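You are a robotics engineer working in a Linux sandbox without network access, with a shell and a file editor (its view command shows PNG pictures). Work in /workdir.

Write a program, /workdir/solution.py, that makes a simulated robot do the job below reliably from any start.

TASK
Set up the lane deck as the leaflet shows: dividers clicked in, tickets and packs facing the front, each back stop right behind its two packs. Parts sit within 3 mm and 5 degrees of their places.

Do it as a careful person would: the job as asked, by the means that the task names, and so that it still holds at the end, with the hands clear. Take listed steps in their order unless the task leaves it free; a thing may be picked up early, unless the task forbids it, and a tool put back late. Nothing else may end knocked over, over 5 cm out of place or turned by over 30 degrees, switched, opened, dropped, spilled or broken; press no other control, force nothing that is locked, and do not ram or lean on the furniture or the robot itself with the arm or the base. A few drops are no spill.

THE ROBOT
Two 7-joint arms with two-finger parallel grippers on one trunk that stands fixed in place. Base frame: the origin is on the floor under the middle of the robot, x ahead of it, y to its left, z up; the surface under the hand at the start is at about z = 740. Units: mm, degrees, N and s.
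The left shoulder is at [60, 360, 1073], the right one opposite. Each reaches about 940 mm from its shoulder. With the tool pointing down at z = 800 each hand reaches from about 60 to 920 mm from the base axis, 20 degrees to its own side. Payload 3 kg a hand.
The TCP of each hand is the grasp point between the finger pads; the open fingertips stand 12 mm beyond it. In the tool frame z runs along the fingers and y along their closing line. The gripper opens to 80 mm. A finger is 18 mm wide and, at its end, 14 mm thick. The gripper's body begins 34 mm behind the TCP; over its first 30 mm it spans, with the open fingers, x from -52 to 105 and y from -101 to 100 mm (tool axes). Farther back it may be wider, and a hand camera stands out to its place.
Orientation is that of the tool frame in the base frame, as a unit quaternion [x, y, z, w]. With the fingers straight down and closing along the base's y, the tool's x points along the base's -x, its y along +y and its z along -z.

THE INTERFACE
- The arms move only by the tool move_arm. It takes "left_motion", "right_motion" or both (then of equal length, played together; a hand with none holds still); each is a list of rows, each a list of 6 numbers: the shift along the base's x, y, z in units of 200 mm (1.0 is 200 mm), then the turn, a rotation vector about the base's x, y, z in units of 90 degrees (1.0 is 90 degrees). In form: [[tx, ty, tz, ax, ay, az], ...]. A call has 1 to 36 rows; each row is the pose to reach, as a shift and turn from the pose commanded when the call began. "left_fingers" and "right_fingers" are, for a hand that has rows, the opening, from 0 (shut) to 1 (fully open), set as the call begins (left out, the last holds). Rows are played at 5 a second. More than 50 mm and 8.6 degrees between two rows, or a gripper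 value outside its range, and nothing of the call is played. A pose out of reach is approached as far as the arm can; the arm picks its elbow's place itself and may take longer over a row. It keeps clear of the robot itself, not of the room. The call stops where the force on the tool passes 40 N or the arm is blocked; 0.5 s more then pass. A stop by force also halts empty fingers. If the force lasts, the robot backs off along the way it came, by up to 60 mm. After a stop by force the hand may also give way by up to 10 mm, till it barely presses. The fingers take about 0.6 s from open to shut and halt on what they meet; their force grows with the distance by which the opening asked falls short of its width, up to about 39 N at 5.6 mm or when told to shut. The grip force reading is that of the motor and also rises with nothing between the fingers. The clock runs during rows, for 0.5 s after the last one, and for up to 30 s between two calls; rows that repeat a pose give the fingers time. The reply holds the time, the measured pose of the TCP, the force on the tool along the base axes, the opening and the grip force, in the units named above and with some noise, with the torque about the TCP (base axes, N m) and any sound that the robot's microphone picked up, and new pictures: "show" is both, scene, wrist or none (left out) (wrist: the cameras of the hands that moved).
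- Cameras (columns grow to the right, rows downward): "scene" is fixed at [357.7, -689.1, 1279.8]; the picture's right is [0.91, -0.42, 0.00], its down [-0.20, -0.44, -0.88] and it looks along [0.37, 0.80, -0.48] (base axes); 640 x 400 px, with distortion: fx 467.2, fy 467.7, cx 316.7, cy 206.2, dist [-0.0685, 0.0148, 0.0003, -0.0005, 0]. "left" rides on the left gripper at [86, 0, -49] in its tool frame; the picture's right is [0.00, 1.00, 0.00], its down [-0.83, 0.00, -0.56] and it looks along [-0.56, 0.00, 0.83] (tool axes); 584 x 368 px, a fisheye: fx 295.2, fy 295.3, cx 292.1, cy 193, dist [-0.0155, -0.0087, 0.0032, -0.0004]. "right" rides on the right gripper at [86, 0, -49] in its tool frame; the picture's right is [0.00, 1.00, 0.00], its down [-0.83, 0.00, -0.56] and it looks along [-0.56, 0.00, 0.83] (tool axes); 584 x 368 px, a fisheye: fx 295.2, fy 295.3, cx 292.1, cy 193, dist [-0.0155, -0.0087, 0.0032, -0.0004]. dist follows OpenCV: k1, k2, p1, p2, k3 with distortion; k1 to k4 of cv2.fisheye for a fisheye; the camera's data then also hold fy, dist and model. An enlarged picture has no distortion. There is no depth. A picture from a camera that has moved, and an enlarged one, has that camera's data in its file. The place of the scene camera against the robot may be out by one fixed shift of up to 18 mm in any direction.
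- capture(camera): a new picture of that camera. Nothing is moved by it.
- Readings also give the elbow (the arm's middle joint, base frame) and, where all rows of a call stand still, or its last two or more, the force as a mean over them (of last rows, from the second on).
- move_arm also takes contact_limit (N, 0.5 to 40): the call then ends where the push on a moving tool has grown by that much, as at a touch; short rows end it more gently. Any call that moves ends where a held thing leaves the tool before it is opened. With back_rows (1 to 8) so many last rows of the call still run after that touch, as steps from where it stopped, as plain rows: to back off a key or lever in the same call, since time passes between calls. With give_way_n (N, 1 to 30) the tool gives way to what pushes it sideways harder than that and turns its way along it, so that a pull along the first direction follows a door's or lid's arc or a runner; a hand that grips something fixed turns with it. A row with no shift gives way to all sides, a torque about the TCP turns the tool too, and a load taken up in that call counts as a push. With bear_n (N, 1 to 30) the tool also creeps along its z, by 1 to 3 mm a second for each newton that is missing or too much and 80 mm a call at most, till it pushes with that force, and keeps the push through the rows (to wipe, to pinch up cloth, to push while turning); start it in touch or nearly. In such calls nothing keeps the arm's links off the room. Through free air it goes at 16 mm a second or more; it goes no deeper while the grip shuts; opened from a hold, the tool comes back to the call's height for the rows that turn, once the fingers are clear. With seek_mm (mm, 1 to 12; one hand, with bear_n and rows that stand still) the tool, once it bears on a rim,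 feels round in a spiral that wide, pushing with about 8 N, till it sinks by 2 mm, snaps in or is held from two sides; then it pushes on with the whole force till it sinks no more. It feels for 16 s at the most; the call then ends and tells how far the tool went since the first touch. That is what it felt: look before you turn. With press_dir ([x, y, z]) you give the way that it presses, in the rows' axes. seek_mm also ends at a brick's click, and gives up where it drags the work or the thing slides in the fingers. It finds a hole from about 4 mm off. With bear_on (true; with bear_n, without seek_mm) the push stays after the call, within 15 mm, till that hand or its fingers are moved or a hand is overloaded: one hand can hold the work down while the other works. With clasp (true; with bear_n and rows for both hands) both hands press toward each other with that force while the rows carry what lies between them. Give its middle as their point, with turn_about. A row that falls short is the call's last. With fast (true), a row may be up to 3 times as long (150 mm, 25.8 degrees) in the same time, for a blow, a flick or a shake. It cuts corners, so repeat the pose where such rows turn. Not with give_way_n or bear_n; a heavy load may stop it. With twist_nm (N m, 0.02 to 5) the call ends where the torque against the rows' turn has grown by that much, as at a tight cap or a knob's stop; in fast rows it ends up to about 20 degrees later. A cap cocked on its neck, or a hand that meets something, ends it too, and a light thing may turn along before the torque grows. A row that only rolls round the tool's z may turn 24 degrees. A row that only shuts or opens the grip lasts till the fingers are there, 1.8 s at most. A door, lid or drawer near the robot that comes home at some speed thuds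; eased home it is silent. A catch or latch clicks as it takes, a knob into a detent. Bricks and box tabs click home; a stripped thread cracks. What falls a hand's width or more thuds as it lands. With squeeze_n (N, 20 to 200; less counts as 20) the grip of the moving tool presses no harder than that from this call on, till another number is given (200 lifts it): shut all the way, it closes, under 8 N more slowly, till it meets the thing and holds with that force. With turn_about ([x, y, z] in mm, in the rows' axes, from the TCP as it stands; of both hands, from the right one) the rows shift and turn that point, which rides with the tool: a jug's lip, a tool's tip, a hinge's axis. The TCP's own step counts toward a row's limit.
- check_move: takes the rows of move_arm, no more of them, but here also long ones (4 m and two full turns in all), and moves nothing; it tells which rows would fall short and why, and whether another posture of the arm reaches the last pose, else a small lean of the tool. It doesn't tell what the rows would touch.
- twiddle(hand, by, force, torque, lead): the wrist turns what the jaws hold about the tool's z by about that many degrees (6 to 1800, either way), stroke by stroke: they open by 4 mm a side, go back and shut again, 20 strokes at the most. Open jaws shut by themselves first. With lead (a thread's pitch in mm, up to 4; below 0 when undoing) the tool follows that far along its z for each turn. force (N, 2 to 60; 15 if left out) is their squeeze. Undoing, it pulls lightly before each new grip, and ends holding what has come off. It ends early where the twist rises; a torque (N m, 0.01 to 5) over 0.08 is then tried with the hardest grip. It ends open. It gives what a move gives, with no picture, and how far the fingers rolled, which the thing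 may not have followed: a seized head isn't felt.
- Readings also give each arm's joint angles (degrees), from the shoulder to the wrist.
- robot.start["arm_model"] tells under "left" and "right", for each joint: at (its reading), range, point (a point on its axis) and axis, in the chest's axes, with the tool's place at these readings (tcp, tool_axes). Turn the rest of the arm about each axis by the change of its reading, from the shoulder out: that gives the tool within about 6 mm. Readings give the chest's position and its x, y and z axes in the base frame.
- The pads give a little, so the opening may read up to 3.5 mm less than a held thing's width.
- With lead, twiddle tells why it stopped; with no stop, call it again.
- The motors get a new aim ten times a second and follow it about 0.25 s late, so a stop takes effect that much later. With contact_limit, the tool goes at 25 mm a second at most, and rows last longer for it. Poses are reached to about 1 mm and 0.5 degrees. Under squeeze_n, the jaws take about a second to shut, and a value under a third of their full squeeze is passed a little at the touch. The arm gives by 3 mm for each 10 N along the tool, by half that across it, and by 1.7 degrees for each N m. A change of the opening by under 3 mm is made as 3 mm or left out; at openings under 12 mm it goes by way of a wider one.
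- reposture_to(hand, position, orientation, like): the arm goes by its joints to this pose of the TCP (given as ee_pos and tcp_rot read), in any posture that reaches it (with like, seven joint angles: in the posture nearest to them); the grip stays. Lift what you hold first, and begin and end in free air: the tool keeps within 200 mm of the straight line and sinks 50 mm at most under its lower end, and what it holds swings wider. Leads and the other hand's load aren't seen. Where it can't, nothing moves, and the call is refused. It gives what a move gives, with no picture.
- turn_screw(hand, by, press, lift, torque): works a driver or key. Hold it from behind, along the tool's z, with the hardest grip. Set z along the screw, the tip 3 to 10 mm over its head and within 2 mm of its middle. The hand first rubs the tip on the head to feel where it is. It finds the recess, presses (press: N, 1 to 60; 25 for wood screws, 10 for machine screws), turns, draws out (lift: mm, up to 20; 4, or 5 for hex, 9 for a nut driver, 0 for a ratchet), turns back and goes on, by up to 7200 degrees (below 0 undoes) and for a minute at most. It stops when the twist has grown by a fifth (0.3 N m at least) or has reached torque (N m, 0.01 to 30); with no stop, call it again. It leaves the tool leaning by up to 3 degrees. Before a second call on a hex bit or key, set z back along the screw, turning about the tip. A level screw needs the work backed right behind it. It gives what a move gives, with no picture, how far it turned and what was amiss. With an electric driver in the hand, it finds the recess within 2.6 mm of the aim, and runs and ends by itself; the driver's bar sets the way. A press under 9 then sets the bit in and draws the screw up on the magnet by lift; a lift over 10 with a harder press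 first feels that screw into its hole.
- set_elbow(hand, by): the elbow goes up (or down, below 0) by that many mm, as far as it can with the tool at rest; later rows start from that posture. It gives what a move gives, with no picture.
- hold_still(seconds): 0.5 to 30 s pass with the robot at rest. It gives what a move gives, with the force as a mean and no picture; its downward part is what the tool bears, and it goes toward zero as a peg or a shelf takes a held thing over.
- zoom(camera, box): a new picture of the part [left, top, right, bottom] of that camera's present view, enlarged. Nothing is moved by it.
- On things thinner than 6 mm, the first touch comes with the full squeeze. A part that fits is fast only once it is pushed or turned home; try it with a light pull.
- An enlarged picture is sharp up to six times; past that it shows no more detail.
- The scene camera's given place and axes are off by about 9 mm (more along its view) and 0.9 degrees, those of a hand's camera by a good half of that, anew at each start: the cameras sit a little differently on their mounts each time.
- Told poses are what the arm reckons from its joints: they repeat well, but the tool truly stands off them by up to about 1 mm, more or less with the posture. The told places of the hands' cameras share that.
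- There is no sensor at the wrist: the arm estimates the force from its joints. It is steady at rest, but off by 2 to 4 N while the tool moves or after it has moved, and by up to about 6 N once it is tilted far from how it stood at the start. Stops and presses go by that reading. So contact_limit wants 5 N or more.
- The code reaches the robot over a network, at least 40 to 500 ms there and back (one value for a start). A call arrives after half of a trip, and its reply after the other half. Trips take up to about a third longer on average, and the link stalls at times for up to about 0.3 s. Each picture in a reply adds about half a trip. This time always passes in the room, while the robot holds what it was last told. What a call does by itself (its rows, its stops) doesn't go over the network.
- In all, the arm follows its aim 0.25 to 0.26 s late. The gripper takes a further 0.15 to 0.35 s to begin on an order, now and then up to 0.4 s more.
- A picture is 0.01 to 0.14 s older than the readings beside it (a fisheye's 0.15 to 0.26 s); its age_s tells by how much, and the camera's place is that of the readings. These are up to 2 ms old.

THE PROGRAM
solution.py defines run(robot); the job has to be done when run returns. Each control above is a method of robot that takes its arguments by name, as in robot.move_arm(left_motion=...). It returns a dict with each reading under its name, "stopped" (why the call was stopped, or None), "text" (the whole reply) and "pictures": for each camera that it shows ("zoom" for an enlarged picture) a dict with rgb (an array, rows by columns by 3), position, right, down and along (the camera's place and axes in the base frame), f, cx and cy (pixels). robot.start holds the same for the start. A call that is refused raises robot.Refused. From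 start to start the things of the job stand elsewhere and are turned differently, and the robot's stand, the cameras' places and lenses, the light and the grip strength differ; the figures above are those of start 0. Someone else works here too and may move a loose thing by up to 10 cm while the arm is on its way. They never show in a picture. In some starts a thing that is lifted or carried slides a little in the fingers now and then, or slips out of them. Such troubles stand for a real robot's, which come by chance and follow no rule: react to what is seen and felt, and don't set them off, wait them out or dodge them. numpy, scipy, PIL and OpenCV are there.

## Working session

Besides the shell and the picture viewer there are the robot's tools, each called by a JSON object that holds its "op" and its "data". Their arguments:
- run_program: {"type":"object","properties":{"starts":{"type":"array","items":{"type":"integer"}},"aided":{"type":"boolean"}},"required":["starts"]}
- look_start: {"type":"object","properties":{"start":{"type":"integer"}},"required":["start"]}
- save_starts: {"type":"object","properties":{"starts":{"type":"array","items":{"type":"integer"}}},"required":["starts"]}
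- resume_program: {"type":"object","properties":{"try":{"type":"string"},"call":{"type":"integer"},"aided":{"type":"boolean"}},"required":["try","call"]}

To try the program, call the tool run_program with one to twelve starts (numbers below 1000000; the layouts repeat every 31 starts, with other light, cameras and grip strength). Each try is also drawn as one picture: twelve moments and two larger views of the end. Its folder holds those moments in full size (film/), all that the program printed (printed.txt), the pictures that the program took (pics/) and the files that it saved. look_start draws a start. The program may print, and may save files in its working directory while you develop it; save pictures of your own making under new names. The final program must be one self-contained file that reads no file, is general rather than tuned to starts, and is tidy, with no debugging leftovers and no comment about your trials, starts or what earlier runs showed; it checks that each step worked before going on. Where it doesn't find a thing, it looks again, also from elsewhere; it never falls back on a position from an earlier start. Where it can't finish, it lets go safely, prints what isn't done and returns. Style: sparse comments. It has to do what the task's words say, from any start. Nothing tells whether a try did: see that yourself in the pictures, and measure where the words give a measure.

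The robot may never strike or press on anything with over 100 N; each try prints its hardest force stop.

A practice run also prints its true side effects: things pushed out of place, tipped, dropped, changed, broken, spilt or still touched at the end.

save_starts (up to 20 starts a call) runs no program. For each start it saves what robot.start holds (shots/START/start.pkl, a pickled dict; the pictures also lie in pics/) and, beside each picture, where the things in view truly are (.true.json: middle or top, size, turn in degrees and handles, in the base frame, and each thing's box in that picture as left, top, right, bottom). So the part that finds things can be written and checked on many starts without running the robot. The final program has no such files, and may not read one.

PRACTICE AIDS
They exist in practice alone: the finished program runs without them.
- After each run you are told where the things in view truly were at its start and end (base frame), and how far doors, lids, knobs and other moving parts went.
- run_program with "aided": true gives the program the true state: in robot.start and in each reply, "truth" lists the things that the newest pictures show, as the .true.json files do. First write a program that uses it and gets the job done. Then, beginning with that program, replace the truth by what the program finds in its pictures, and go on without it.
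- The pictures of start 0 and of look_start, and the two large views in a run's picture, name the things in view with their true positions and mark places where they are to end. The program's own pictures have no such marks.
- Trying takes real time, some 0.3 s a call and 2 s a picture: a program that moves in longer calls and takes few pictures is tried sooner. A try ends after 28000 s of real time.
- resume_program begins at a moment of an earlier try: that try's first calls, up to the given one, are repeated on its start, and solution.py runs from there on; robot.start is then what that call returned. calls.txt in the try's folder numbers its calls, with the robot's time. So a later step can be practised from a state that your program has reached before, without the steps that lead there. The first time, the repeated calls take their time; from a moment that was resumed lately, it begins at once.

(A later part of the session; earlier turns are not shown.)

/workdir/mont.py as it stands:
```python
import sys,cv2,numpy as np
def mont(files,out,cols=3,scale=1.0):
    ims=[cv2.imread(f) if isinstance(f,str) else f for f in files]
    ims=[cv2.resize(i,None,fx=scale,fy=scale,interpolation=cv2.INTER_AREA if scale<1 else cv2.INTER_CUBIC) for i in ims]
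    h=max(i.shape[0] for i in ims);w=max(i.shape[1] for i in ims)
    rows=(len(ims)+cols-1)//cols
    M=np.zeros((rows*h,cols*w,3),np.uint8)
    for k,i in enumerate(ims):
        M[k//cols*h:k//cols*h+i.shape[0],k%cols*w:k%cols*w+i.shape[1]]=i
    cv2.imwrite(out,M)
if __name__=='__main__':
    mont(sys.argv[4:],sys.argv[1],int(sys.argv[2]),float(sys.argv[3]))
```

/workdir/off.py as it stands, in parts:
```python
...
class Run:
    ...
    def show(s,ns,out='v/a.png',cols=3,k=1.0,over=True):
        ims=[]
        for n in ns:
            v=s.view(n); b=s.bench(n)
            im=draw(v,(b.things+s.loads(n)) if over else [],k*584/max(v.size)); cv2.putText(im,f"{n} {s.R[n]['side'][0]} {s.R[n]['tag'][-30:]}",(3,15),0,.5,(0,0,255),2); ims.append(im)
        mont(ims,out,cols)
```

{"op": "run_program", "data": {"starts": [116,124,125,128,130,131,133,134,136,138,139,140]}}

```text
start 116: the program ran to its end; ended at 1140 s after 532 calls; force stops 0; side effects: none; picture: runs/030_start116/film.png
truly, at the start (base frame, mm): aloe price fence middle [771.0, 145.0, 766.0], turned -81.0 degrees; back stop middle [749.0, 30.0, 788.0], turned -81.0 degrees; aloe mini wipes pack middle [595.0, -338.0, 768.0], turned 65.0 degrees; aloe mini wipes pack middle [790.0, -402.0, 768.0], turned -83.0 degrees; peach price fence middle [811.0, 151.0, 766.0], turned -81.0 degrees; back stop middle [789.0, 36.0, 788.0], turned -81.0 degrees; peach mini wipes pack middle [669.0, -296.0, 768.0], turned -103.0 degrees; peach mini wipes pack middle [489.0, -409.0, 768.0], turned -115.0 degrees; violet price fence middle [732.0, 139.0, 766.0], turned -81.0 degrees; back stop middle [828.0, 42.0, 788.0], turned -81.0 degrees; violet mini wipes pack middle [806.0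, -303.0, 768.0], turned -85.0 degrees; violet mini wipes pack middle [554.0, -455.0, 768.0], turned -77.0 degrees; lane divider middle [557.0, 117.0, 766.0], turned -88.0 degrees; lane divider middle [523.0, 85.0, 766.0], turned -90.0 degrees; lane divider middle [555.0, 174.0, 766.0], turned -67.0 degrees; lane divider middle [674.0, 276.0, 766.0], turned -118.0 degrees
truly, at the end (base frame, mm): aloe price fence middle [555.0, -10.0, 778.0], turned -90.0 degrees; back stop middle [623.0, -9.0, 800.0], turned -90.0 degrees; aloe mini wipes pack middle [607.0, -10.0, 796.0], turned -91.0 degrees; aloe mini wipes pack middle [579.0, -11.0, 796.0], turned -89.0 degrees; peach price fence middle [556.0, -90.0, 778.0], turned -90.0 degrees; back stop middle [624.0, -89.0, 800.0], turned -90.0 degrees; peach mini wipes pack middle [578.0, -91.0, 796.0], turned -90.0 degrees; peach mini wipes pack middle [606.0, -90.0, 796.0], turned -90.0 degrees; violet price fence middle [556.0, -170.0, 778.0], turned -90.0 degrees; back stop middle [624.0, -170.0, 800.0], turned -91.0 degrees; violet mini wipes pack middle [606.0, -169.0, 796.0], turned -90.0 degrees; violet mini wipes pack middle [578.0, -171.0, 796.0], turned -90.0 degrees; lane divider middle [624.0, -50.0, 784.0], turned -90.0 degrees; lane divider middle [624.0, 30.0, 784.0], turned -90.0 degrees; lane divider middle [624.0, -210.0, 784.0], turned -90.0 degrees; lane divider middle [624.0, -130.0, 784.0], turned -90.0 degrees
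the violet price fence slipped out of the left hand
The lane deck is set up.
real 1746 sim 1140.4 looks 153

start 124: the program ran to its end; ended at 1162 s after 486 calls; force stops 0; side effects: none; picture: runs/030_start124/film.png
truly, at the start (base frame, mm): aloe price fence middle [775.0, 365.0, 766.0], turned -54.0 degrees; back stop middle [807.0, 252.0, 788.0], turned -54.0 degrees; aloe mini wipes pack middle [624.0, -177.0, 768.0], turned -116.0 degrees; aloe mini wipes pack middle [820.0, -167.0, 768.0], turned -66.0 degrees; peach price fence middle [807.0, 388.0, 766.0], turned -54.0 degrees; back stop middle [839.0, 276.0, 788.0], turned -54.0 degrees; peach mini wipes pack middle [687.0, -170.0, 768.0], turned -86.0 degrees; peach mini wipes pack middle [478.0, -200.0, 768.0], turned -54.0 degrees; violet price fence middle [742.0, 341.0, 766.0], turned -54.0 degrees; back stop middle [872.0, 299.0, 788.0], turned -54.0 degrees; violet mini wipes pack middle [761.0, -79.0, 768.0], turned -92.0 degrees; violet mini wipes pack middle [697.0, -318.0, 768.0], turned -85.0 degrees; lane divider middle [610.0, 270.0, 766.0], turned -96.0 degrees; lane divider middle [599.0, 311.0, 766.0], turned -86.0 degrees; lane divider middle [607.0, 358.0, 766.0], turned -82.0 degrees; lane divider middle [608.0, 427.0, 766.0], turned -62.0 degrees
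truly, at the end (base frame, mm): aloe price fence middle [556.0, 140.0, 778.0], turned -90.0 degrees; back stop middle [624.0, 140.0, 800.0], turned -91.0 degrees; aloe mini wipes pack middle [578.0, 139.0, 796.0], turned -89.0 degrees; aloe mini wipes pack middle [605.0, 139.0, 796.0], turned -90.0 degrees; peach price fence middle [556.0, 59.0, 778.0], turned -90.0 degrees; back stop middle [623.0, 60.0, 800.0], turned -90.0 degrees; peach mini wipes pack middle [605.0, 60.0, 796.0], turned -90.0 degrees; peach mini wipes pack middle [577.0, 61.0, 796.0], turned -90.0 degrees; violet price fence middle [556.0, -20.0, 778.0], turned -90.0 degrees; back stop middle [623.0, -20.0, 800.0], turned -90.0 degrees; violet mini wipes pack middle [578.0, -21.0, 796.0], turned -90.0 degrees; violet mini wipes pack middle [606.0, -21.0, 796.0], turned -90.0 degrees; lane divider middle [624.0, 180.0, 784.0], turned -90.0 degrees; lane divider middle [624.0, 100.0, 784.0], turned -90.0 degrees; lane divider middle [624.0, 20.0, 784.0], turned -90.0 degrees; lane divider middle [624.0, -60.0, 784.0], turned -90.0 degrees
The lane deck is set up.
real 1718 sim 1161.4 looks 142

start 125: the program ran to its end; ended at 1012 s after 506 calls; force stops 0; side effects: none; picture: runs/030_start125/film.png
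truly, at the start (base frame, mm): aloe price fence middle [778.0, 299.0, 766.0], turned -59.0 degrees; back stop middle [800.0, 184.0, 788.0], turned -59.0 degrees; aloe mini wipes pack middle [539.0, -185.0, 768.0], turned -138.0 degrees; aloe mini wipes pack middle [730.0, -335.0, 768.0], turned -60.0 degrees; peach price fence middle [812.0, 320.0, 766.0], turned -59.0 degrees; back stop middle [834.0, 205.0, 788.0], turned -59.0 degrees; peach mini wipes pack middle [693.0, -184.0, 768.0], turned -99.0 degrees; peach mini wipes pack middle [503.0, -335.0, 768.0], turned -59.0 degrees; violet price fence middle [744.0, 279.0, 766.0], turned -59.0 degrees; back stop middle [869.0, 225.0, 788.0], turned -59.0 degrees; violet mini wipes pack middle [747.0, -177.0, 768.0], turned 91.0 degrees; violet mini wipes pack middle [618.0, -324.0, 768.0], turned -91.0 degrees; lane divider middle [610.0, 208.0, 766.0], turned -74.0 degrees; lane divider middle [618.0, 270.0, 766.0], turned -88.0 degrees; lane divider middle [581.0, 312.0, 766.0], turned -91.0 degrees; lane divider middle [612.0, 370.0, 766.0], turned -93.0 degrees
truly, at the end (base frame, mm): aloe price fence middle [555.0, 90.0, 778.0], turned -90.0 degrees; back stop middle [623.0, 90.0, 800.0], turned -90.0 degrees; aloe mini wipes pack middle [578.0, 89.0, 796.0], turned -90.0 degrees; aloe mini wipes pack middle [606.0, 90.0, 796.0], turned -89.0 degrees; peach price fence middle [556.0, 10.0, 778.0], turned -90.0 degrees; back stop middle [624.0, 10.0, 800.0], turned -90.0 degrees; peach mini wipes pack middle [606.0, 9.0, 796.0], turned -90.0 degrees; peach mini wipes pack middle [578.0, 10.0, 796.0], turned -90.0 degrees; violet price fence middle [556.0, -70.0, 778.0], turned -90.0 degrees; back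 stop middle [624.0, -70.0, 800.0], turned -90.0 degrees; violet mini wipes pack middle [606.0, -71.0, 796.0], turned -91.0 degrees; violet mini wipes pack middle [578.0, -71.0, 796.0], turned -90.0 degrees; lane divider middle [624.0, -30.0, 784.0], turned -90.0 degrees; lane divider middle [624.0, 130.0, 784.0], turned -90.0 degrees; lane divider middle [624.0, 50.0, 784.0], turned -90.0 degrees; lane divider middle [624.0, -110.0, 784.0], turned -90.0 degrees
the divider slipped out of the left hand
The lane deck is set up.
real 1597 sim 1012.0 looks 149

start 128: the program ran to its end; ended at 1186 s after 520 calls; force stops 0; side effects: none; picture: runs/030_start128/film.png
truly, at the start (base frame, mm): aloe price fence middle [832.0, 336.0, 766.0], turned -107.0 degrees; back stop middle [763.0, 242.0, 788.0], turned -107.0 degrees; aloe mini wipes pack middle [454.0, -187.0, 768.0], turned -100.0 degrees; aloe mini wipes pack middle [749.0, -365.0, 768.0], turned -107.0 degrees; peach price fence middle [871.0, 324.0, 766.0], turned -107.0 degrees; back stop middle [801.0, 230.0, 788.0], turned -107.0 degrees; peach mini wipes pack middle [658.0, -195.0, 768.0], turned -99.0 degrees; peach mini wipes pack middle [572.0, -338.0, 768.0], turned -37.0 degrees; violet price fence middle [794.0, 347.0, 766.0], turned -107.0 degrees; back stop middle [840.0, 219.0, 788.0], turned -107.0 degrees; violet mini wipes pack middle [729.0, -188.0, 768.0], turned 66.0 degrees; violet mini wipes pack middle [583.0, -236.0, 768.0], turned -129.0 degrees; lane divider middle [557.0, 199.0, 766.0], turned -112.0 degrees; lane divider middle [585.0, 270.0, 766.0], turned -88.0 degrees; lane divider middle [526.0, 311.0, 766.0], turned -92.0 degrees; lane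 divider middle [647.0, 400.0, 766.0], turned -120.0 degrees
truly, at the end (base frame, mm): aloe price fence middle [555.0, 90.0, 778.0], turned -90.0 degrees; back stop middle [623.0, 90.0, 800.0], turned -91.0 degrees; aloe mini wipes pack middle [606.0, 90.0, 796.0], turned -91.0 degrees; aloe mini wipes pack middle [578.0, 89.0, 796.0], turned -90.0 degrees; peach price fence middle [555.0, 10.0, 778.0], turned -90.0 degrees; back stop middle [623.0, 10.0, 800.0], turned -90.0 degrees; peach mini wipes pack middle [606.0, 10.0, 796.0], turned -90.0 degrees; peach mini wipes pack middle [578.0, 10.0, 796.0], turned -90.0 degrees; violet price fence middle [555.0, -70.0, 778.0], turned -90.0 degrees; back stop middle [623.0, -70.0, 800.0], turned -91.0 degrees; violet mini wipes pack middle [606.0, -70.0, 796.0], turned -90.0 degrees; violet mini wipes pack middle [579.0, -72.0, 796.0], turned -90.0 degrees; lane divider middle [624.0, -30.0, 784.0], turned -90.0 degrees; lane divider middle [624.0, 130.0, 784.0], turned -90.0 degrees; lane divider middle [624.0, 50.0, 784.0], turned -90.0 degrees; lane divider middle [624.0, -110.0, 784.0], turned -90.0 degrees
The lane deck is set up.
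real 1788 sim 1186.2 looks 148

start 130: the program ran to its end; ended at 1156 s after 519 calls; force stops 0; side effects: none; picture: runs/030_start130/film.png
truly, at the start (base frame, mm): aloe price fence middle [854.0, 307.0, 766.0], turned -78.0 degrees; back stop middle [838.0, 192.0, 788.0], turned -78.0 degrees; aloe mini wipes pack middle [488.0, -115.0, 768.0], turned -112.0 degrees; aloe mini wipes pack middle [712.0, -325.0, 768.0], turned -95.0 degrees; peach price fence middle [894.0, 316.0, 766.0], turned -78.0 degrees; back stop middle [877.0, 200.0, 788.0], turned -78.0 degrees; peach mini wipes pack middle [688.0, -223.0, 768.0], turned -96.0 degrees; peach mini wipes pack middle [492.0, -216.0, 768.0], turned 66.0 degrees; violet price fence middle [815.0, 299.0, 766.0], turned -78.0 degrees; back stop middle [916.0, 208.0, 788.0], turned -78.0 degrees; violet mini wipes pack middle [597.0, -205.0, 768.0], turned -112.0 degrees; violet mini wipes pack middle [615.0, -340.0, 768.0], turned -57.0 degrees; lane divider middle [661.0, 195.0, 766.0], turned -108.0 degrees; lane divider middle [600.0, 255.0, 766.0], turned -94.0 degrees; lane divider middle [547.0, 309.0, 766.0], turned -91.0 degrees; lane divider middle [600.0, 389.0, 766.0], turned -100.0 degrees
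truly, at the end (base frame, mm): aloe price fence middle [555.0, 90.0, 778.0], turned -90.0 degrees; back stop middle [623.0, 90.0, 800.0], turned -90.0 degrees; aloe mini wipes pack middle [578.0, 90.0, 796.0], turned -89.0 degrees; aloe mini wipes pack middle [606.0, 90.0, 796.0], turned -89.0 degrees; peach price fence middle [555.0, 10.0, 778.0], turned -90.0 degrees; back stop middle [623.0, 10.0, 800.0], turned -90.0 degrees; peach mini wipes pack middle [577.0, 10.0, 796.0], turned -89.0 degrees; peach mini wipes pack middle [607.0, 10.0, 796.0], turned -90.0 degrees; violet price fence middle [555.0, -71.0, 778.0], turned -90.0 degrees; back stop middle [625.0, -70.0, 800.0], turned -90.0 degrees; violet mini wipes pack middle [579.0, -71.0, 796.0], turned -90.0 degrees; violet mini wipes pack middle [606.0, -72.0, 796.0], turned -90.0 degrees; lane divider middle [624.0, -30.0, 784.0], turned -90.0 degrees; lane divider middle [624.0, 130.0, 784.0], turned -90.0 degrees; lane divider middle [624.0, 50.0, 784.0], turned -90.0 degrees; lane divider middle [624.0, -110.0, 784.0], turned -90.0 degrees
The lane deck is set up.
real 1767 sim 1155.5 looks 150

start 131: the program ran to its end; ended at 1375 s after 590 calls; force stops 0; side effects: none; picture: runs/030_start131/film.png
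truly, at the start (base frame, mm): aloe price fence middle [816.0, 458.0, 766.0], turned -91.0 degrees; back stop middle [773.0, 349.0, 788.0], turned -91.0 degrees; aloe mini wipes pack middle [640.0, -83.0, 768.0], turned -74.0 degrees; aloe mini wipes pack middle [788.0, -103.0, 768.0], turned -87.0 degrees; peach price fence middle [856.0, 457.0, 766.0], turned -91.0 degrees; back stop middle [813.0, 348.0, 788.0], turned -91.0 degrees; peach mini wipes pack middle [758.0, -13.0, 768.0], turned -99.0 degrees; peach mini wipes pack middle [484.0, -174.0, 768.0], turned -124.0 degrees; violet price fence middle [776.0, 459.0, 766.0], turned -91.0 degrees; back stop middle [853.0, 347.0, 788.0], turned -91.0 degrees; violet mini wipes pack middle [698.0, -95.0, 768.0], turned -85.0 degrees; violet mini wipes pack middle [665.0, -238.0, 768.0], turned -105.0 degrees; lane divider middle [609.0, 307.0, 766.0], turned -103.0 degrees; lane divider middle [573.0, 363.0, 766.0], turned -92.0 degrees; lane divider middle [632.0, 411.0, 766.0], turned -91.0 degrees; lane divider middle [677.0, 471.0, 766.0], turned -120.0 degrees
truly, at the end (base frame, mm): aloe price fence middle [555.0, 190.0, 778.0], turned -90.0 degrees; back stop middle [622.0, 190.0, 800.0], turned -90.0 degrees; aloe mini wipes pack middle [606.0, 191.0, 796.0], turned -91.0 degrees; aloe mini wipes pack middle [579.0, 191.0, 796.0], turned -90.0 degrees; peach price fence middle [556.0, 110.0, 778.0], turned -90.0 degrees; back stop middle [624.0, 110.0, 800.0], turned 90.0 degrees; peach mini wipes pack middle [606.0, 111.0, 796.0], turned -90.0 degrees; peach mini wipes pack middle [578.0, 110.0, 796.0], turned -91.0 degrees; violet price fence middle [556.0, 30.0, 778.0], turned -90.0 degrees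; back stop middle [625.0, 30.0, 800.0], turned -90.0 degrees; violet mini wipes pack middle [606.0, 30.0, 796.0], turned -90.0 degrees; violet mini wipes pack middle [578.0, 28.0, 796.0], turned -90.0 degrees; lane divider middle [624.0, 70.0, 784.0], turned -90.0 degrees; lane divider middle [624.0, 230.0, 784.0], turned -90.0 degrees; lane divider middle [624.0, 150.0, 784.0], turned -90.0 degrees; lane divider middle [624.0, -10.0, 784.0], turned -90.0 degrees
the right hand did not get there
the violet pack does not go into its place
the violet pack does not go into its place
the back stop is not where it was
The lane deck is set up.
real 1954 sim 1375.2 looks 168

start 133: the program ran to its end; ended at 1709 s after 714 calls; force stops 0; side effects: none; picture: runs/030_start133/film.png
truly, at the start (base frame, mm): aloe price fence middle [793.0, 314.0, 766.0], turned -79.0 degrees; back stop middle [775.0, 199.0, 788.0], turned -79.0 degrees; aloe mini wipes pack middle [574.0, -239.0, 768.0], turned -83.0 degrees; aloe mini wipes pack middle [736.0, -322.0, 768.0], turned -137.0 degrees; peach price fence middle [832.0, 322.0, 766.0], turned -79.0 degrees; back stop middle [814.0, 206.0, 788.0], turned -79.0 degrees; peach mini wipes pack middle [664.0, -193.0, 768.0], turned -49.0 degrees; peach mini wipes pack middle [503.0, -202.0, 768.0], turned -65.0 degrees; violet price fence middle [754.0, 307.0, 766.0], turned -79.0 degrees; back stop middle [853.0, 214.0, 788.0], turned -79.0 degrees; violet mini wipes pack middle [737.0, -148.0, 768.0], turned -101.0 degrees; violet mini wipes pack middle [654.0, -326.0, 768.0], turned -62.0 degrees; lane divider middle [607.0, 181.0, 766.0], turned -84.0 degrees; lane divider middle [584.0,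 247.0, 766.0], turned -110.0 degrees; lane divider middle [590.0, 309.0, 766.0], turned -90.0 degrees; lane divider middle [555.0, 395.0, 766.0], turned -91.0 degrees
truly, at the end (base frame, mm): aloe price fence middle [555.0, 90.0, 778.0], turned -90.0 degrees; back stop middle [623.0, 90.0, 800.0], turned -90.0 degrees; aloe mini wipes pack middle [607.0, 91.0, 796.0], turned -90.0 degrees; aloe mini wipes pack middle [578.0, 90.0, 796.0], turned -90.0 degrees; peach price fence middle [555.0, 10.0, 778.0], turned -90.0 degrees; back stop middle [623.0, 11.0, 800.0], turned -90.0 degrees; peach mini wipes pack middle [578.0, 10.0, 796.0], turned -89.0 degrees; peach mini wipes pack middle [607.0, 10.0, 796.0], turned -90.0 degrees; violet price fence middle [556.0, -70.0, 778.0], turned -90.0 degrees; back stop middle [623.0, -70.0, 800.0], turned -90.0 degrees; violet mini wipes pack middle [579.0, -72.0, 796.0], turned -90.0 degrees; violet mini wipes pack middle [607.0, -71.0, 796.0], turned -90.0 degrees; lane divider middle [624.0, 130.0, 784.0], turned -90.0 degrees; lane divider middle [624.0, -110.0, 784.0], turned -90.0 degrees; lane divider middle [624.0, 50.0, 784.0], turned -90.0 degrees; lane divider middle [624.0, -30.0, 784.0], turned -90.0 degrees
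the violet pack does not go into its place
the violet pack does not go into its place
the violet pack does not go into its place
the violet pack does not go into its place
the violet pack does not go into its place
The lane deck is set up.
real 2319 sim 1708.9 looks 206

start 134: the program ran to its end; ended at 1214 s after 541 calls; force stops 0; side effects: none; picture: runs/030_start134/film.png
truly, at the start (base frame, mm): aloe price fence middle [855.0, 263.0, 766.0], turned -86.0 degrees; back stop middle [822.0, 151.0, 788.0], turned -86.0 degrees; aloe mini wipes pack middle [559.0, -247.0, 768.0], turned -97.0 degrees; aloe mini wipes pack middle [786.0, -365.0, 768.0], turned -76.0 degrees; peach price fence middle [894.0, 266.0, 766.0], turned -86.0 degrees; back stop middle [862.0, 154.0, 788.0], turned -86.0 degrees; peach mini wipes pack middle [779.0, -151.0, 768.0], turned -86.0 degrees; peach mini wipes pack middle [603.0, -388.0, 768.0], turned 170.0 degrees; violet price fence middle [815.0, 261.0, 766.0], turned -86.0 degrees; back stop middle [902.0, 157.0, 788.0], turned -86.0 degrees; violet mini wipes pack middle [682.0, -260.0, 768.0], turned -103.0 degrees; violet mini wipes pack middle [712.0, -421.0, 768.0], turned -58.0 degrees; lane divider middle [601.0, 143.0, 766.0], turned -83.0 degrees; lane divider middle [617.0, 207.0, 766.0], turned -83.0 degrees; lane divider middle [675.0, 257.0, 766.0], turned -94.0 degrees; lane divider middle [668.0, 338.0, 766.0], turned -73.0 degrees
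truly, at the end (base frame, mm): aloe price fence middle [605.0, 40.0, 778.0], turned -90.0 degrees; back stop middle [674.0, 40.0, 800.0], turned -89.0 degrees; aloe mini wipes pack middle [628.0, 39.0, 796.0], turned -90.0 degrees; aloe mini wipes pack middle [654.0, 40.0, 796.0], turned -90.0 degrees; peach price fence middle [605.0, -40.0, 778.0], turned -90.0 degrees; back stop middle [674.0, -40.0, 800.0], turned -89.0 degrees; peach mini wipes pack middle [655.0, -40.0, 796.0], turned -90.0 degrees; peach mini wipes pack middle [627.0, -39.0, 796.0], turned -90.0 degrees; violet price fence middle [605.0, -120.0, 778.0], turned -90.0 degrees; back stop middle [674.0, -119.0, 800.0], turned -90.0 degrees; violet mini wipes pack middle [628.0, -119.0, 796.0], turned -90.0 degrees; violet mini wipes pack middle [655.0, -120.0, 796.0], turned -90.0 degrees; lane divider middle [674.0, -160.0, 784.0], turned -90.0 degrees; lane divider middle [674.0, 80.0, 784.0], turned -90.0 degrees; lane divider middle [674.0, -80.0, 784.0], turned -90.0 degrees; lane divider middle [674.0, 0.0, 784.0], turned -90.0 degrees
the green pack does not go into its place
the back stop is not where it was
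The lane deck is set up.
real 1816 sim 1213.8 looks 159

start 136: the program ran to its end; ended at 1241 s after 585 calls; force stops 2, the hardest at 86 N; side effects: none; picture: runs/030_start136/film.png
truly, at the start (base frame, mm): aloe price fence middle [870.0, 316.0, 766.0], turned -122.0 degrees; back stop middle [778.0, 244.0, 788.0], turned -122.0 degrees; aloe mini wipes pack middle [550.0, -251.0, 768.0], turned -52.0 degrees; aloe mini wipes pack middle [780.0, -278.0, 768.0], turned -91.0 degrees; peach price fence middle [904.0, 295.0, 766.0], turned -122.0 degrees; back stop middle [812.0, 223.0, 788.0], turned -122.0 degrees; peach mini wipes pack middle [671.0, -224.0, 768.0], turned -87.0 degrees; peach mini wipes pack middle [518.0, -369.0, 768.0], turned -139.0 degrees; violet price fence middle [836.0, 338.0, 766.0], turned -122.0 degrees; back stop middle [846.0, 202.0, 788.0], turned -122.0 degrees; violet mini wipes pack middle [722.0, -180.0, 768.0], turned -90.0 degrees; violet mini wipes pack middle [634.0, -367.0, 768.0], turned -106.0 degrees; lane divider middle [618.0, 210.0, 766.0], turned -92.0 degrees; lane divider middle [582.0, 267.0, 766.0], turned -88.0 degrees; lane divider middle [658.0, 301.0, 766.0], turned -91.0 degrees; lane divider middle [637.0, 344.0, 766.0], turned -91.0 degrees
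truly, at the end (base frame, mm): aloe price fence middle [555.0, 90.0, 785.0], turned -91.0 degrees; back stop middle [623.0, 90.0, 800.0], turned -89.0 degrees; aloe mini wipes pack middle [606.0, 90.0, 796.0], turned -89.0 degrees; aloe mini wipes pack middle [578.0, 88.0, 796.0], turned -90.0 degrees; peach price fence middle [556.0, 9.0, 778.0], turned -90.0 degrees; back stop middle [623.0, 10.0, 800.0], turned -89.0 degrees; peach mini wipes pack middle [606.0, 10.0, 796.0], turned -90.0 degrees; peach mini wipes pack middle [578.0, 11.0, 796.0], turned -90.0 degrees; violet price fence middle [555.0, -70.0, 778.0], turned -90.0 degrees; back stop middle [623.0, -70.0, 800.0], turned -90.0 degrees; violet mini wipes pack middle [606.0, -68.0, 796.0], turned -89.0 degrees; violet mini wipes pack middle [576.0, -71.0, 796.0], turned -89.0 degrees; lane divider middle [624.0, -30.0, 784.0], turned -90.0 degrees; lane divider middle [624.0, -110.0, 784.0], turned -90.0 degrees; lane divider middle [624.0, 50.0, 784.0], turned -90.0 degrees; lane divider middle [624.0, 130.0, 784.0], turned -90.0 degrees
the orange price fence is not where it was
the orange price fence is not where it was
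row 1 steps farther than a row can; nothing moved
the left hand missed the orange price fence
The lane deck is set up.
real 1863 sim 1240.5 looks 164

start 138: the program ran to its end; ended at 1374 s after 605 calls; force stops 0; side effects: none; picture: runs/030_start138/film.png
truly, at the start (base frame, mm): aloe price fence middle [857.0, 293.0, 766.0], turned -107.0 degrees; back stop middle [786.0, 200.0, 788.0], turned -107.0 degrees; aloe mini wipes pack middle [485.0, -232.0, 768.0], turned -66.0 degrees; aloe mini wipes pack middle [773.0, -343.0, 768.0], turned -105.0 degrees; peach price fence middle [895.0, 281.0, 766.0], turned -107.0 degrees; back stop middle [824.0, 188.0, 788.0], turned -107.0 degrees; peach mini wipes pack middle [753.0, -120.0, 768.0], turned -116.0 degrees; peach mini wipes pack middle [554.0, -307.0, 768.0], turned -114.0 degrees; violet price fence middle [819.0, 305.0, 766.0], turned -107.0 degrees; back stop middle [862.0, 176.0, 788.0], turned -107.0 degrees; violet mini wipes pack middle [668.0, -207.0, 768.0], turned -122.0 degrees; violet mini wipes pack middle [638.0, -300.0, 768.0], turned -76.0 degrees; lane divider middle [646.0, 201.0, 766.0], turned -93.0 degrees; lane divider middle [497.0, 183.0, 766.0], turned -84.0 degrees; lane divider middle [508.0, 279.0, 766.0], turned -99.0 degrees; lane divider middle [684.0, 279.0, 766.0], turned -80.0 degrees
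truly, at the end (base frame, mm): aloe price fence middle [555.0, 90.0, 778.0], turned -90.0 degrees; back stop middle [623.0, 90.0, 800.0], turned 91.0 degrees; aloe mini wipes pack middle [578.0, 89.0, 796.0], turned -89.0 degrees; aloe mini wipes pack middle [606.0, 90.0, 796.0], turned -90.0 degrees; peach price fence middle [555.0, 10.0, 778.0], turned -90.0 degrees; back stop middle [623.0, 10.0, 800.0], turned -89.0 degrees; peach mini wipes pack middle [577.0, 10.0, 796.0], turned -89.0 degrees; peach mini wipes pack middle [605.0, 10.0, 796.0], turned -90.0 degrees; violet price fence middle [555.0, -70.0, 778.0], turned -90.0 degrees; back stop middle [623.0, -69.0, 800.0], turned -89.0 degrees; violet mini wipes pack middle [578.0, -72.0, 796.0], turned -89.0 degrees; violet mini wipes pack middle [606.0, -71.0, 796.0], turned -90.0 degrees; lane divider middle [624.0, -110.0, 784.0], turned -90.0 degrees; lane divider middle [623.0, 50.0, 784.0], turned -90.0 degrees; lane divider middle [623.0, 130.0, 784.0], turned -90.0 degrees; lane divider middle [623.0, -30.0, 784.0], turned -90.0 degrees
the orange price fence is not where it was
the orange price fence is not where it was
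the violet pack does not go into its place
the left hand met something on its way
the violet pack slipped out of the right hand
the violet pack is not where it was
The lane deck is set up.
real 1923 sim 1373.6 looks 177

start 139: the program ran to its end; ended at 971 s after 474 calls; force stops 0; side effects: none; picture: runs/030_start139/film.png
truly, at the start (base frame, mm): aloe price fence middle [782.0, 338.0, 766.0], turned -65.0 degrees; back stop middle [793.0, 221.0, 788.0], turned -65.0 degrees; aloe mini wipes pack middle [486.0, -231.0, 768.0], turned -115.0 degrees; aloe mini wipes pack middle [739.0, -341.0, 768.0], turned -60.0 degrees; peach price fence middle [818.0, 355.0, 766.0], turned -65.0 degrees; back stop middle [829.0, 238.0, 788.0], turned -65.0 degrees; peach mini wipes pack middle [648.0, -181.0, 768.0], turned -93.0 degrees; peach mini wipes pack middle [470.0, -346.0, 768.0], turned -113.0 degrees; violet price fence middle [746.0, 320.0, 766.0], turned -65.0 degrees; back stop middle [865.0, 255.0, 788.0], turned -65.0 degrees; violet mini wipes pack middle [731.0, -107.0, 768.0], turned -99.0 degrees; violet mini wipes pack middle [543.0, -359.0, 768.0], turned -121.0 degrees; lane divider middle [581.0, 178.0, 766.0], turned -87.0 degrees; lane divider middle [600.0, 241.0, 766.0], turned -75.0 degrees; lane divider middle [593.0, 301.0, 766.0], turned -79.0 degrees; lane divider middle [496.0, 364.0, 766.0], turned -111.0 degrees
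truly, at the end (base frame, mm): aloe price fence middle [556.0, 90.0, 778.0], turned -90.0 degrees; back stop middle [624.0, 90.0, 800.0], turned -90.0 degrees; aloe mini wipes pack middle [606.0, 90.0, 796.0], turned -90.0 degrees; aloe mini wipes pack middle [578.0, 90.0, 796.0], turned -90.0 degrees; peach price fence middle [555.0, 10.0, 778.0], turned -90.0 degrees; back stop middle [624.0, 10.0, 800.0], turned -90.0 degrees; peach mini wipes pack middle [578.0, 10.0, 796.0], turned -90.0 degrees; peach mini wipes pack middle [605.0, 10.0, 796.0], turned -90.0 degrees; violet price fence middle [556.0, -70.0, 778.0], turned -90.0 degrees; back stop middle [624.0, -70.0, 800.0], turned -90.0 degrees; violet mini wipes pack middle [606.0, -71.0, 796.0], turned -90.0 degrees; violet mini wipes pack middle [578.0, -70.0, 796.0], turned -90.0 degrees; lane divider middle [624.0, 130.0, 784.0], turned -90.0 degrees; lane divider middle [624.0, -30.0, 784.0], turned -90.0 degrees; lane divider middle [624.0, -110.0, 784.0], turned -90.0 degrees; lane divider middle [624.0, 50.0, 784.0], turned -90.0 degrees
The lane deck is set up.
real 1586 sim 970.9 looks 142

start 140: the program ran to its end; ended at 1271 s after 585 calls; force stops 0; side effects: none; picture: runs/030_start140/film.png
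truly, at the start (base frame, mm): aloe price fence middle [850.0, 396.0, 766.0], turned -69.0 degrees; back stop middle [852.0, 278.0, 788.0], turned -69.0 degrees; aloe mini wipes pack middle [572.0, -92.0, 768.0], turned -87.0 degrees; aloe mini wipes pack middle [719.0, -274.0, 768.0], turned -75.0 degrees; peach price fence middle [888.0, 410.0, 766.0], turned -69.0 degrees; back stop middle [890.0, 293.0, 788.0], turned -69.0 degrees; peach mini wipes pack middle [667.0, -111.0, 768.0], turned -61.0 degrees; peach mini wipes pack middle [545.0, -242.0, 768.0], turned -113.0 degrees; violet price fence middle [813.0, 381.0, 766.0], turned -69.0 degrees; back stop middle [927.0, 307.0, 788.0], turned -69.0 degrees; violet mini wipes pack middle [737.0, -97.0, 768.0], turned -98.0 degrees; violet mini wipes pack middle [647.0, -272.0, 768.0], turned -78.0 degrees; lane divider middle [632.0, 300.0, 745.0], turned 82.0 degrees; lane divider middle [618.0, 364.0, 766.0], turned -89.0 degrees; lane divider middle [642.0, 406.0, 766.0], turned -91.0 degrees; lane divider middle [684.0, 484.0, 745.0], turned 80.0 degrees
truly, at the end (base frame, mm): aloe price fence middle [555.0, 190.0, 778.0], turned -90.0 degrees; back stop middle [623.0, 190.0, 800.0], turned -89.0 degrees; aloe mini wipes pack middle [577.0, 189.0, 796.0], turned -90.0 degrees; aloe mini wipes pack middle [605.0, 190.0, 796.0], turned -90.0 degrees; peach price fence middle [555.0, 110.0, 778.0], turned -90.0 degrees; back stop middle [623.0, 110.0, 800.0], turned -89.0 degrees; peach mini wipes pack middle [605.0, 110.0, 796.0], turned -90.0 degrees; peach mini wipes pack middle [577.0, 110.0, 796.0], turned -90.0 degrees; violet price fence middle [556.0, 30.0, 778.0], turned -90.0 degrees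; back stop middle [624.0, 30.0, 800.0], turned -90.0 degrees; violet mini wipes pack middle [578.0, 29.0, 796.0], turned -90.0 degrees; violet mini wipes pack middle [606.0, 29.0, 796.0], turned -90.0 degrees; lane divider middle [623.0, 230.0, 784.0], turned -90.0 degrees; lane divider middle [624.0, -10.0, 784.0], turned -90.0 degrees; lane divider middle [624.0, 150.0, 784.0], turned -90.0 degrees; lane divider middle [624.0, 70.0, 784.0], turned -90.0 degrees
the divider slipped out of the left hand
The lane deck is set up.
real 1890 sim 1270.6 looks 163
```

```bash
cd /workdir && f=runs/030_start136/trace.txt; a=$(grep -n "slide_rack" $f | head -1 | cut -d: -f1); b=$(grep -n "^pick <.* pack" $f | head -1 | cut -d: -f1); sed -n "${a},${b}p" $f | cut -c1-200
```

```text
slide_rack [-59.7   6.3   0. ] t=298
      confirm back stop views[48] True [-0.3  0.6  0.   1.1  0.  -0.5] 0.75 
  grasp left <back stop [778.7 243.8 788. ] h-121 u1.00> grip(w3 at[ 0.   0.  81.5] in[ 0.  0. -1.])  t=302
      confirm rack views[49] True [-2.2  0.  -0.  -0.   0.  -0. ] 0.99 
      confirm back stop views[49, 48] True [ 0.1 -0.2 -0.   0.6  0.  -1.9] 0.78 
pick <violet price fence [777.3 343.4 766. ] h-122 u1.00> <violet price fence [-68. -80.  10.] h-90 u1.00> t=325
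      confirm violet price fence views[50] True [-1.2  3.8  0.   0.2  0.  -1.4] 0.85 
  grasp left <violet price fence [781.1 342.5 766. ] h-123 u1.00> grip(w4 at[ 0.  0. 31.] in[ 0.  0. -1.])  t=330
      confirm violet price fence views[51] True [-1.3 -0.3 -0.   0.3  0.  -0.3] 0.84 
      confirm violet price fence views[51, 50] True [ 1.1  0.6 -0.   0.6 -0.  -0.2] 0.82 
insert left <violet price fence [-68. -80.  10.] h-90 u1.00> t=346
      deck [ 0.4  0.2 -0. ] 0.91 [0.3, 0.3]
      inspect views[52, 53] [-0.4  0.9 -0.2  0.5  0.2  0. ] 0.82 
      deck [0.  0.3 0.1] 0.9 [0.2, 0.2]
      inspect views[54, 55] [ 0.2 -0.7 -0.1 -0.5  0.  -0.1] 0.75 
    deck [0.2 0.3 0. ] 0.87 [0.2, 0.2]
    confirm violet price fence views[56, 57] True [ 0.2  0.  -0.4  0.1 -0.1 -0.1] 0.93 
  CHECK violet price fence 0.0 0.0 0.0 0.0 seated
pick <green price fence [811.  322.3 766. ] h-122 u1.00> <green price fence [-68.  80.  10.] h-90 u1.00> t=379
      confirm green price fence views[58] True [ 0.5  5.4  0.1 -0.4  0.  -1.4] 0.95 
  grasp left <green price fence [815.5 319.  766. ] h-124 u1.00> grip(w4 at[ 0.  0. 31.] in[ 0.  0. -1.])  t=384
      confirm green price fence views[59] True [-1.6  1.8  0.   1.9 -0.   0.5] 0.77 
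      confirm green price fence views[59, 58] True [ 1.7 -0.3  0.  -0.  -0.  -0.4] 0.81 
insert left <green price fence [-68.  80.  10.] h-90 u1.00> t=400
    elbow right [14.4, -14.8, 21.1] [14.4, -14.8, 21.1]
      deck [-0.3 -0.5 -0.2] 0.91 [0.3, 0.2]
      inspect views[60, 61] [-0.4  0.7  0.6  0.5  0.8 -0.1] 0.83 
      deck [ 0.1 -0.4 -0. ] 0.88 [0.2, 0.2]
      inspect views[62, 63] [ 0.1 -0.  -0.   0.1  0.1  0.2] 0.76 
  ~ left stopped in row 6 (left hand): the force on the tool changed by as much  short 14.2 F [1.5, -2.2, 0.1] gap 4.1
  ~ left stopped in row 2 (left hand): it sank and bears again, or is held from  short 12.3 F [0.0, 1.3, -0.1] gap 4.1
    deck [-0.3  0.3  0.1] 0.86 [0.3, 0.2]
    confirm green price fence views[64, 65] True [ 0.5 -0.5 -0.3 -0.5 -0.2  0.6] 0.79 
  CHECK green price fence 0.0 0.0 0.0 0.0 seated
pick <orange price fence [845. 301. 766.] h-121 u1.00> <orange price fence [-68.   0.  10.] h-90 u1.00> t=442
      confirm orange price fence views[66] True [ 2.   6.3  0.1 -2.2  0.  -2.9] 0.87 
  grasp left <orange price fence [850.1 295.6 766. ] h-124 u1.00> grip(w4 at[-2.3  0.  31.3] in[-0.3  0.  -1. ])  t=446
      confirm orange price fence views[67] False [0. 0. 0. 0. 0. 0.] 0.39 
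!! the orange price fence is not where it was
search [850.1 295.6 766. ] t=450
  take_stock views[68, 69, 70] [660.1 105.6] [1040.1  485.6] t=467
      confirm orange price fence views[68, 69, 70] False [0. 0. 0. 0. 0. 0.] 0.0 
    <back stop [757.5 225.7 788. ] h57 u1.00>
    <back stop [790.3 202.6 788. ] h56 u1.00>
    <violet pack [ 633.9 -366.9  768. ] h-106 u1.00>
    <violet pack [ 722.  -180.2  768. ] h-90 u1.00>
    <orange pack [ 670.6 -225.1  768. ] h-88 u1.00>
    <orange pack [ 517.3 -369.5  768. ] h-139 u1.00>
    <green pack [ 779.7 -279.1  768. ] h-92 u1.00>
    <green pack [ 550.3 -250.8  768. ] h-54 u1.00>
    <back stop [721.  249.7 788.4] h-122 u1.00>
    <orange price fence [851.1 294.3 766. ] h-124 u1.00>
    rack <rack [792.8 279.6 748. ] h-124 u1.00> missing [] seated 6
pick <orange price fence [851.1 294.3 766. ] h-124 u1.00> <orange price fence [-68.   0.  10.] h-90 u1.00> t=467
      confirm orange price fence views[71] True [-0.3 -0.6  0.  -0.9  0.   0.8] 0.99 
  grasp left <orange price fence [851.  294.7 766. ] h-123 u1.00> grip(w4 at[18.  0. 31.] in[ 0.  0. -1.])  t=472
      confirm orange price fence views[72] False [0. 0. 0. 0. 0. 0.] 0.3 
!! the orange price fence is not where it was
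search [851.  294.7 766. ] t=476
  take_stock views[73, 74, 75] [661.  104.7] [1041.   484.7] t=490
      confirm orange price fence views[73, 74, 75] False [0. 0. 0. 0. 0. 0.] 0.0 
    <back stop [757.3 226.1 788. ] h56 u1.00>
    <back stop [790.1 202.9 788. ] h56 u1.00>
    <violet pack [ 633.9 -366.9  768. ] h-106 u1.00>
    <violet pack [ 722.  -180.2  768. ] h-90 u1.00>
    <orange pack [ 670.6 -225.1  768. ] h-88 u1.00>
    <orange pack [ 517.3 -369.5  768. ] h-139 u1.00>
    <green pack [ 779.7 -279.1  768. ] h-92 u1.00>
    <green pack [ 550.3 -250.8  768. ] h-54 u1.00>
    <back stop [721.1 249.7 788.4] h-123 u1.00>
    <orange price fence [850.7 294.9 766. ] h-123 u1.00>
    rack <rack [792.6 280.  748. ] h-124 u1.00> missing [] seated 6
pick <orange price fence [850.7 294.9 766. ] h-123 u1.00> <orange price fence [-68.   0.  10.] h-90 u1.00> t=490
      confirm orange price fence views[76] True [-0.5 -0.3  0.  -0.4  0.   0.7] 0.98 
  grasp left <orange price fence [850.8 295.4 766. ] h-123 u1.00> grip(w4 at[-2.3  0.  31.3] in[-0.3  0.  -1. ])  t=495
      confirm orange price fence views[77] True [-0.  -0.1  0.   0.  -0.  -0.4] 0.51 
      confirm orange price fence views[77, 76] True [-0.   0.2 -0.   0.3  0.   0.2] 0.7 
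insert left <orange price fence [-68.   0.  10.] h-90 u1.00> t=511
      deck [-0.1  0.4  0.1] 0.92 [0.5, 0.2]
      inspect views[78, 79] [-1.   0.5 -0.2  0.2  0.6 -0. ] 0.9 
      deck [0.5 0.2 0.1] 0.94 [0.2, 0.1]
      inspect views[80, 81] [ 0.9 -0.1  1.1 -0.2 -0.9 -0. ] 0.71 
      deck [0.2 0.4 0. ] 0.95 [0.3, 0.2]
      inspect views[82, 83] [ 37.1  -0.4  36.5   0.2 -88.5  -0. ] 0.92 
  ~ left   short 3.0 F [0.3, -0.6, -1.0] gap 4.1 row 25 (row 25: the arm would meet the other arm; short by 0.0 mm and 3.0 degrees)
  ~ left   short 6.3 F [0.3, -0.6, -1.0] gap 4.1 row 25 (row 25: the arm would meet the other arm; short by 0.0 mm and 3.0 degrees)
!! row 1 steps farther than a row can; nothing moved
hand_over left grip(w4 at[-27.3   0.   17.7] in[ 1.   0.  -0.3]) t=538
    elbow left [-58.8, 98.7, 73.4] [18.7, 25.2, 1.5]
    inspect views[84, 85] [-13.   -1.4  31.1  -0.1   3.4  -0.7] 0.73 
hand_over right grip(w4 at[15.7  0.  31.3] in[-0.3  0.  -1. ]) t=580
    inspect views[86, 87] [-28.6  -0.9  -7.8  -0.4  62.9  -0.2] 0.78 
  ~ left stopped in row 12 (left hand): the force on the tool passed its limit   short 41.2 F [-1.1, 3.6, -0.6] gap 21.1
  ~ left stopped in row 3 (left hand): the force on the tool changed by as much  short 75.0 F [0.6, 2.1, 0.7] gap 21.1
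  ~ left stopped in row 3 (left hand): the force on the tool passed its limit a  short 55.3 F [-0.3, 1.1, -3.1] gap 21.1
!! the left hand missed the orange price fence
hand_over right grip(w4 at[15.7  0.  31.3] in[-0.3  0.  -1. ]) t=600
    inspect views[88, 89] [-7.3  0.1  4.9  0.3 19.6 -0. ] 0.92 
insert left <orange price fence [-68.   0.  10.] h-90 u1.00> t=632
      deck [-0.8 -0.7 -0.1] 0.91 [0.4, 0.4]
      inspect views[90, 91] [-2.   0.4  3.4  0.2  3.6 -0.1] 0.9 
      deck [0.4 0.4 0.1] 0.96 [0.3, 0.3]
      inspect views[92, 93] [-0.2  0.2  0.3 -0.2 -0.5  0. ] 0.82 
  ~ left stopped in row 9 (left hand): the force on the tool changed by as much  short 2.5 F [1.0, -1.3, 1.4] gap 4.1
    deck [-0.2 -0.  -0. ] 0.92 [0.3, 0.3]
    confirm orange price fence views[94, 95] True [ 0.6  0.7 -0.2  3.3  1.   0.7] 0.87 
  CHECK orange price fence 0.0 0.0 0.0 0.0 seated
pick <violet pack [ 633.9 -366.9  768. ] h-106 u1.00> <violet pack [-46. -80.  28.] h-90 u1.00> t=670
```

```bash
cd /workdir && sed -n 50,80p off.py; python3 - <<'EOF'
from off import *
r=Run('030_start136'); r.show([80,81,82,83])
EOF
```

```text
        for i,h in enumerate(r['state']['held']):
            if h: t=des(h); P=r['poses'][0 if i==k else 1][0]; t=t.moved(P@t.pose); t.tool=P; out.append(t)
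        return out
    def show(s,ns,out='v/a.png',cols=3,k=1.0,over=True):
        ims=[]
        for n in ns:
            v=s.view(n); b=s.bench(n)
            im=draw(v,(b.things+s.loads(n)) if over else [],k*584/max(v.size)); cv2.putText(im,f"{n} {s.R[n]['side'][0]} {s.R[n]['tag'][-30:]}",(3,15),0,.5,(0,0,255),2); ims.append(im)
        mont(ims,out,cols)
```

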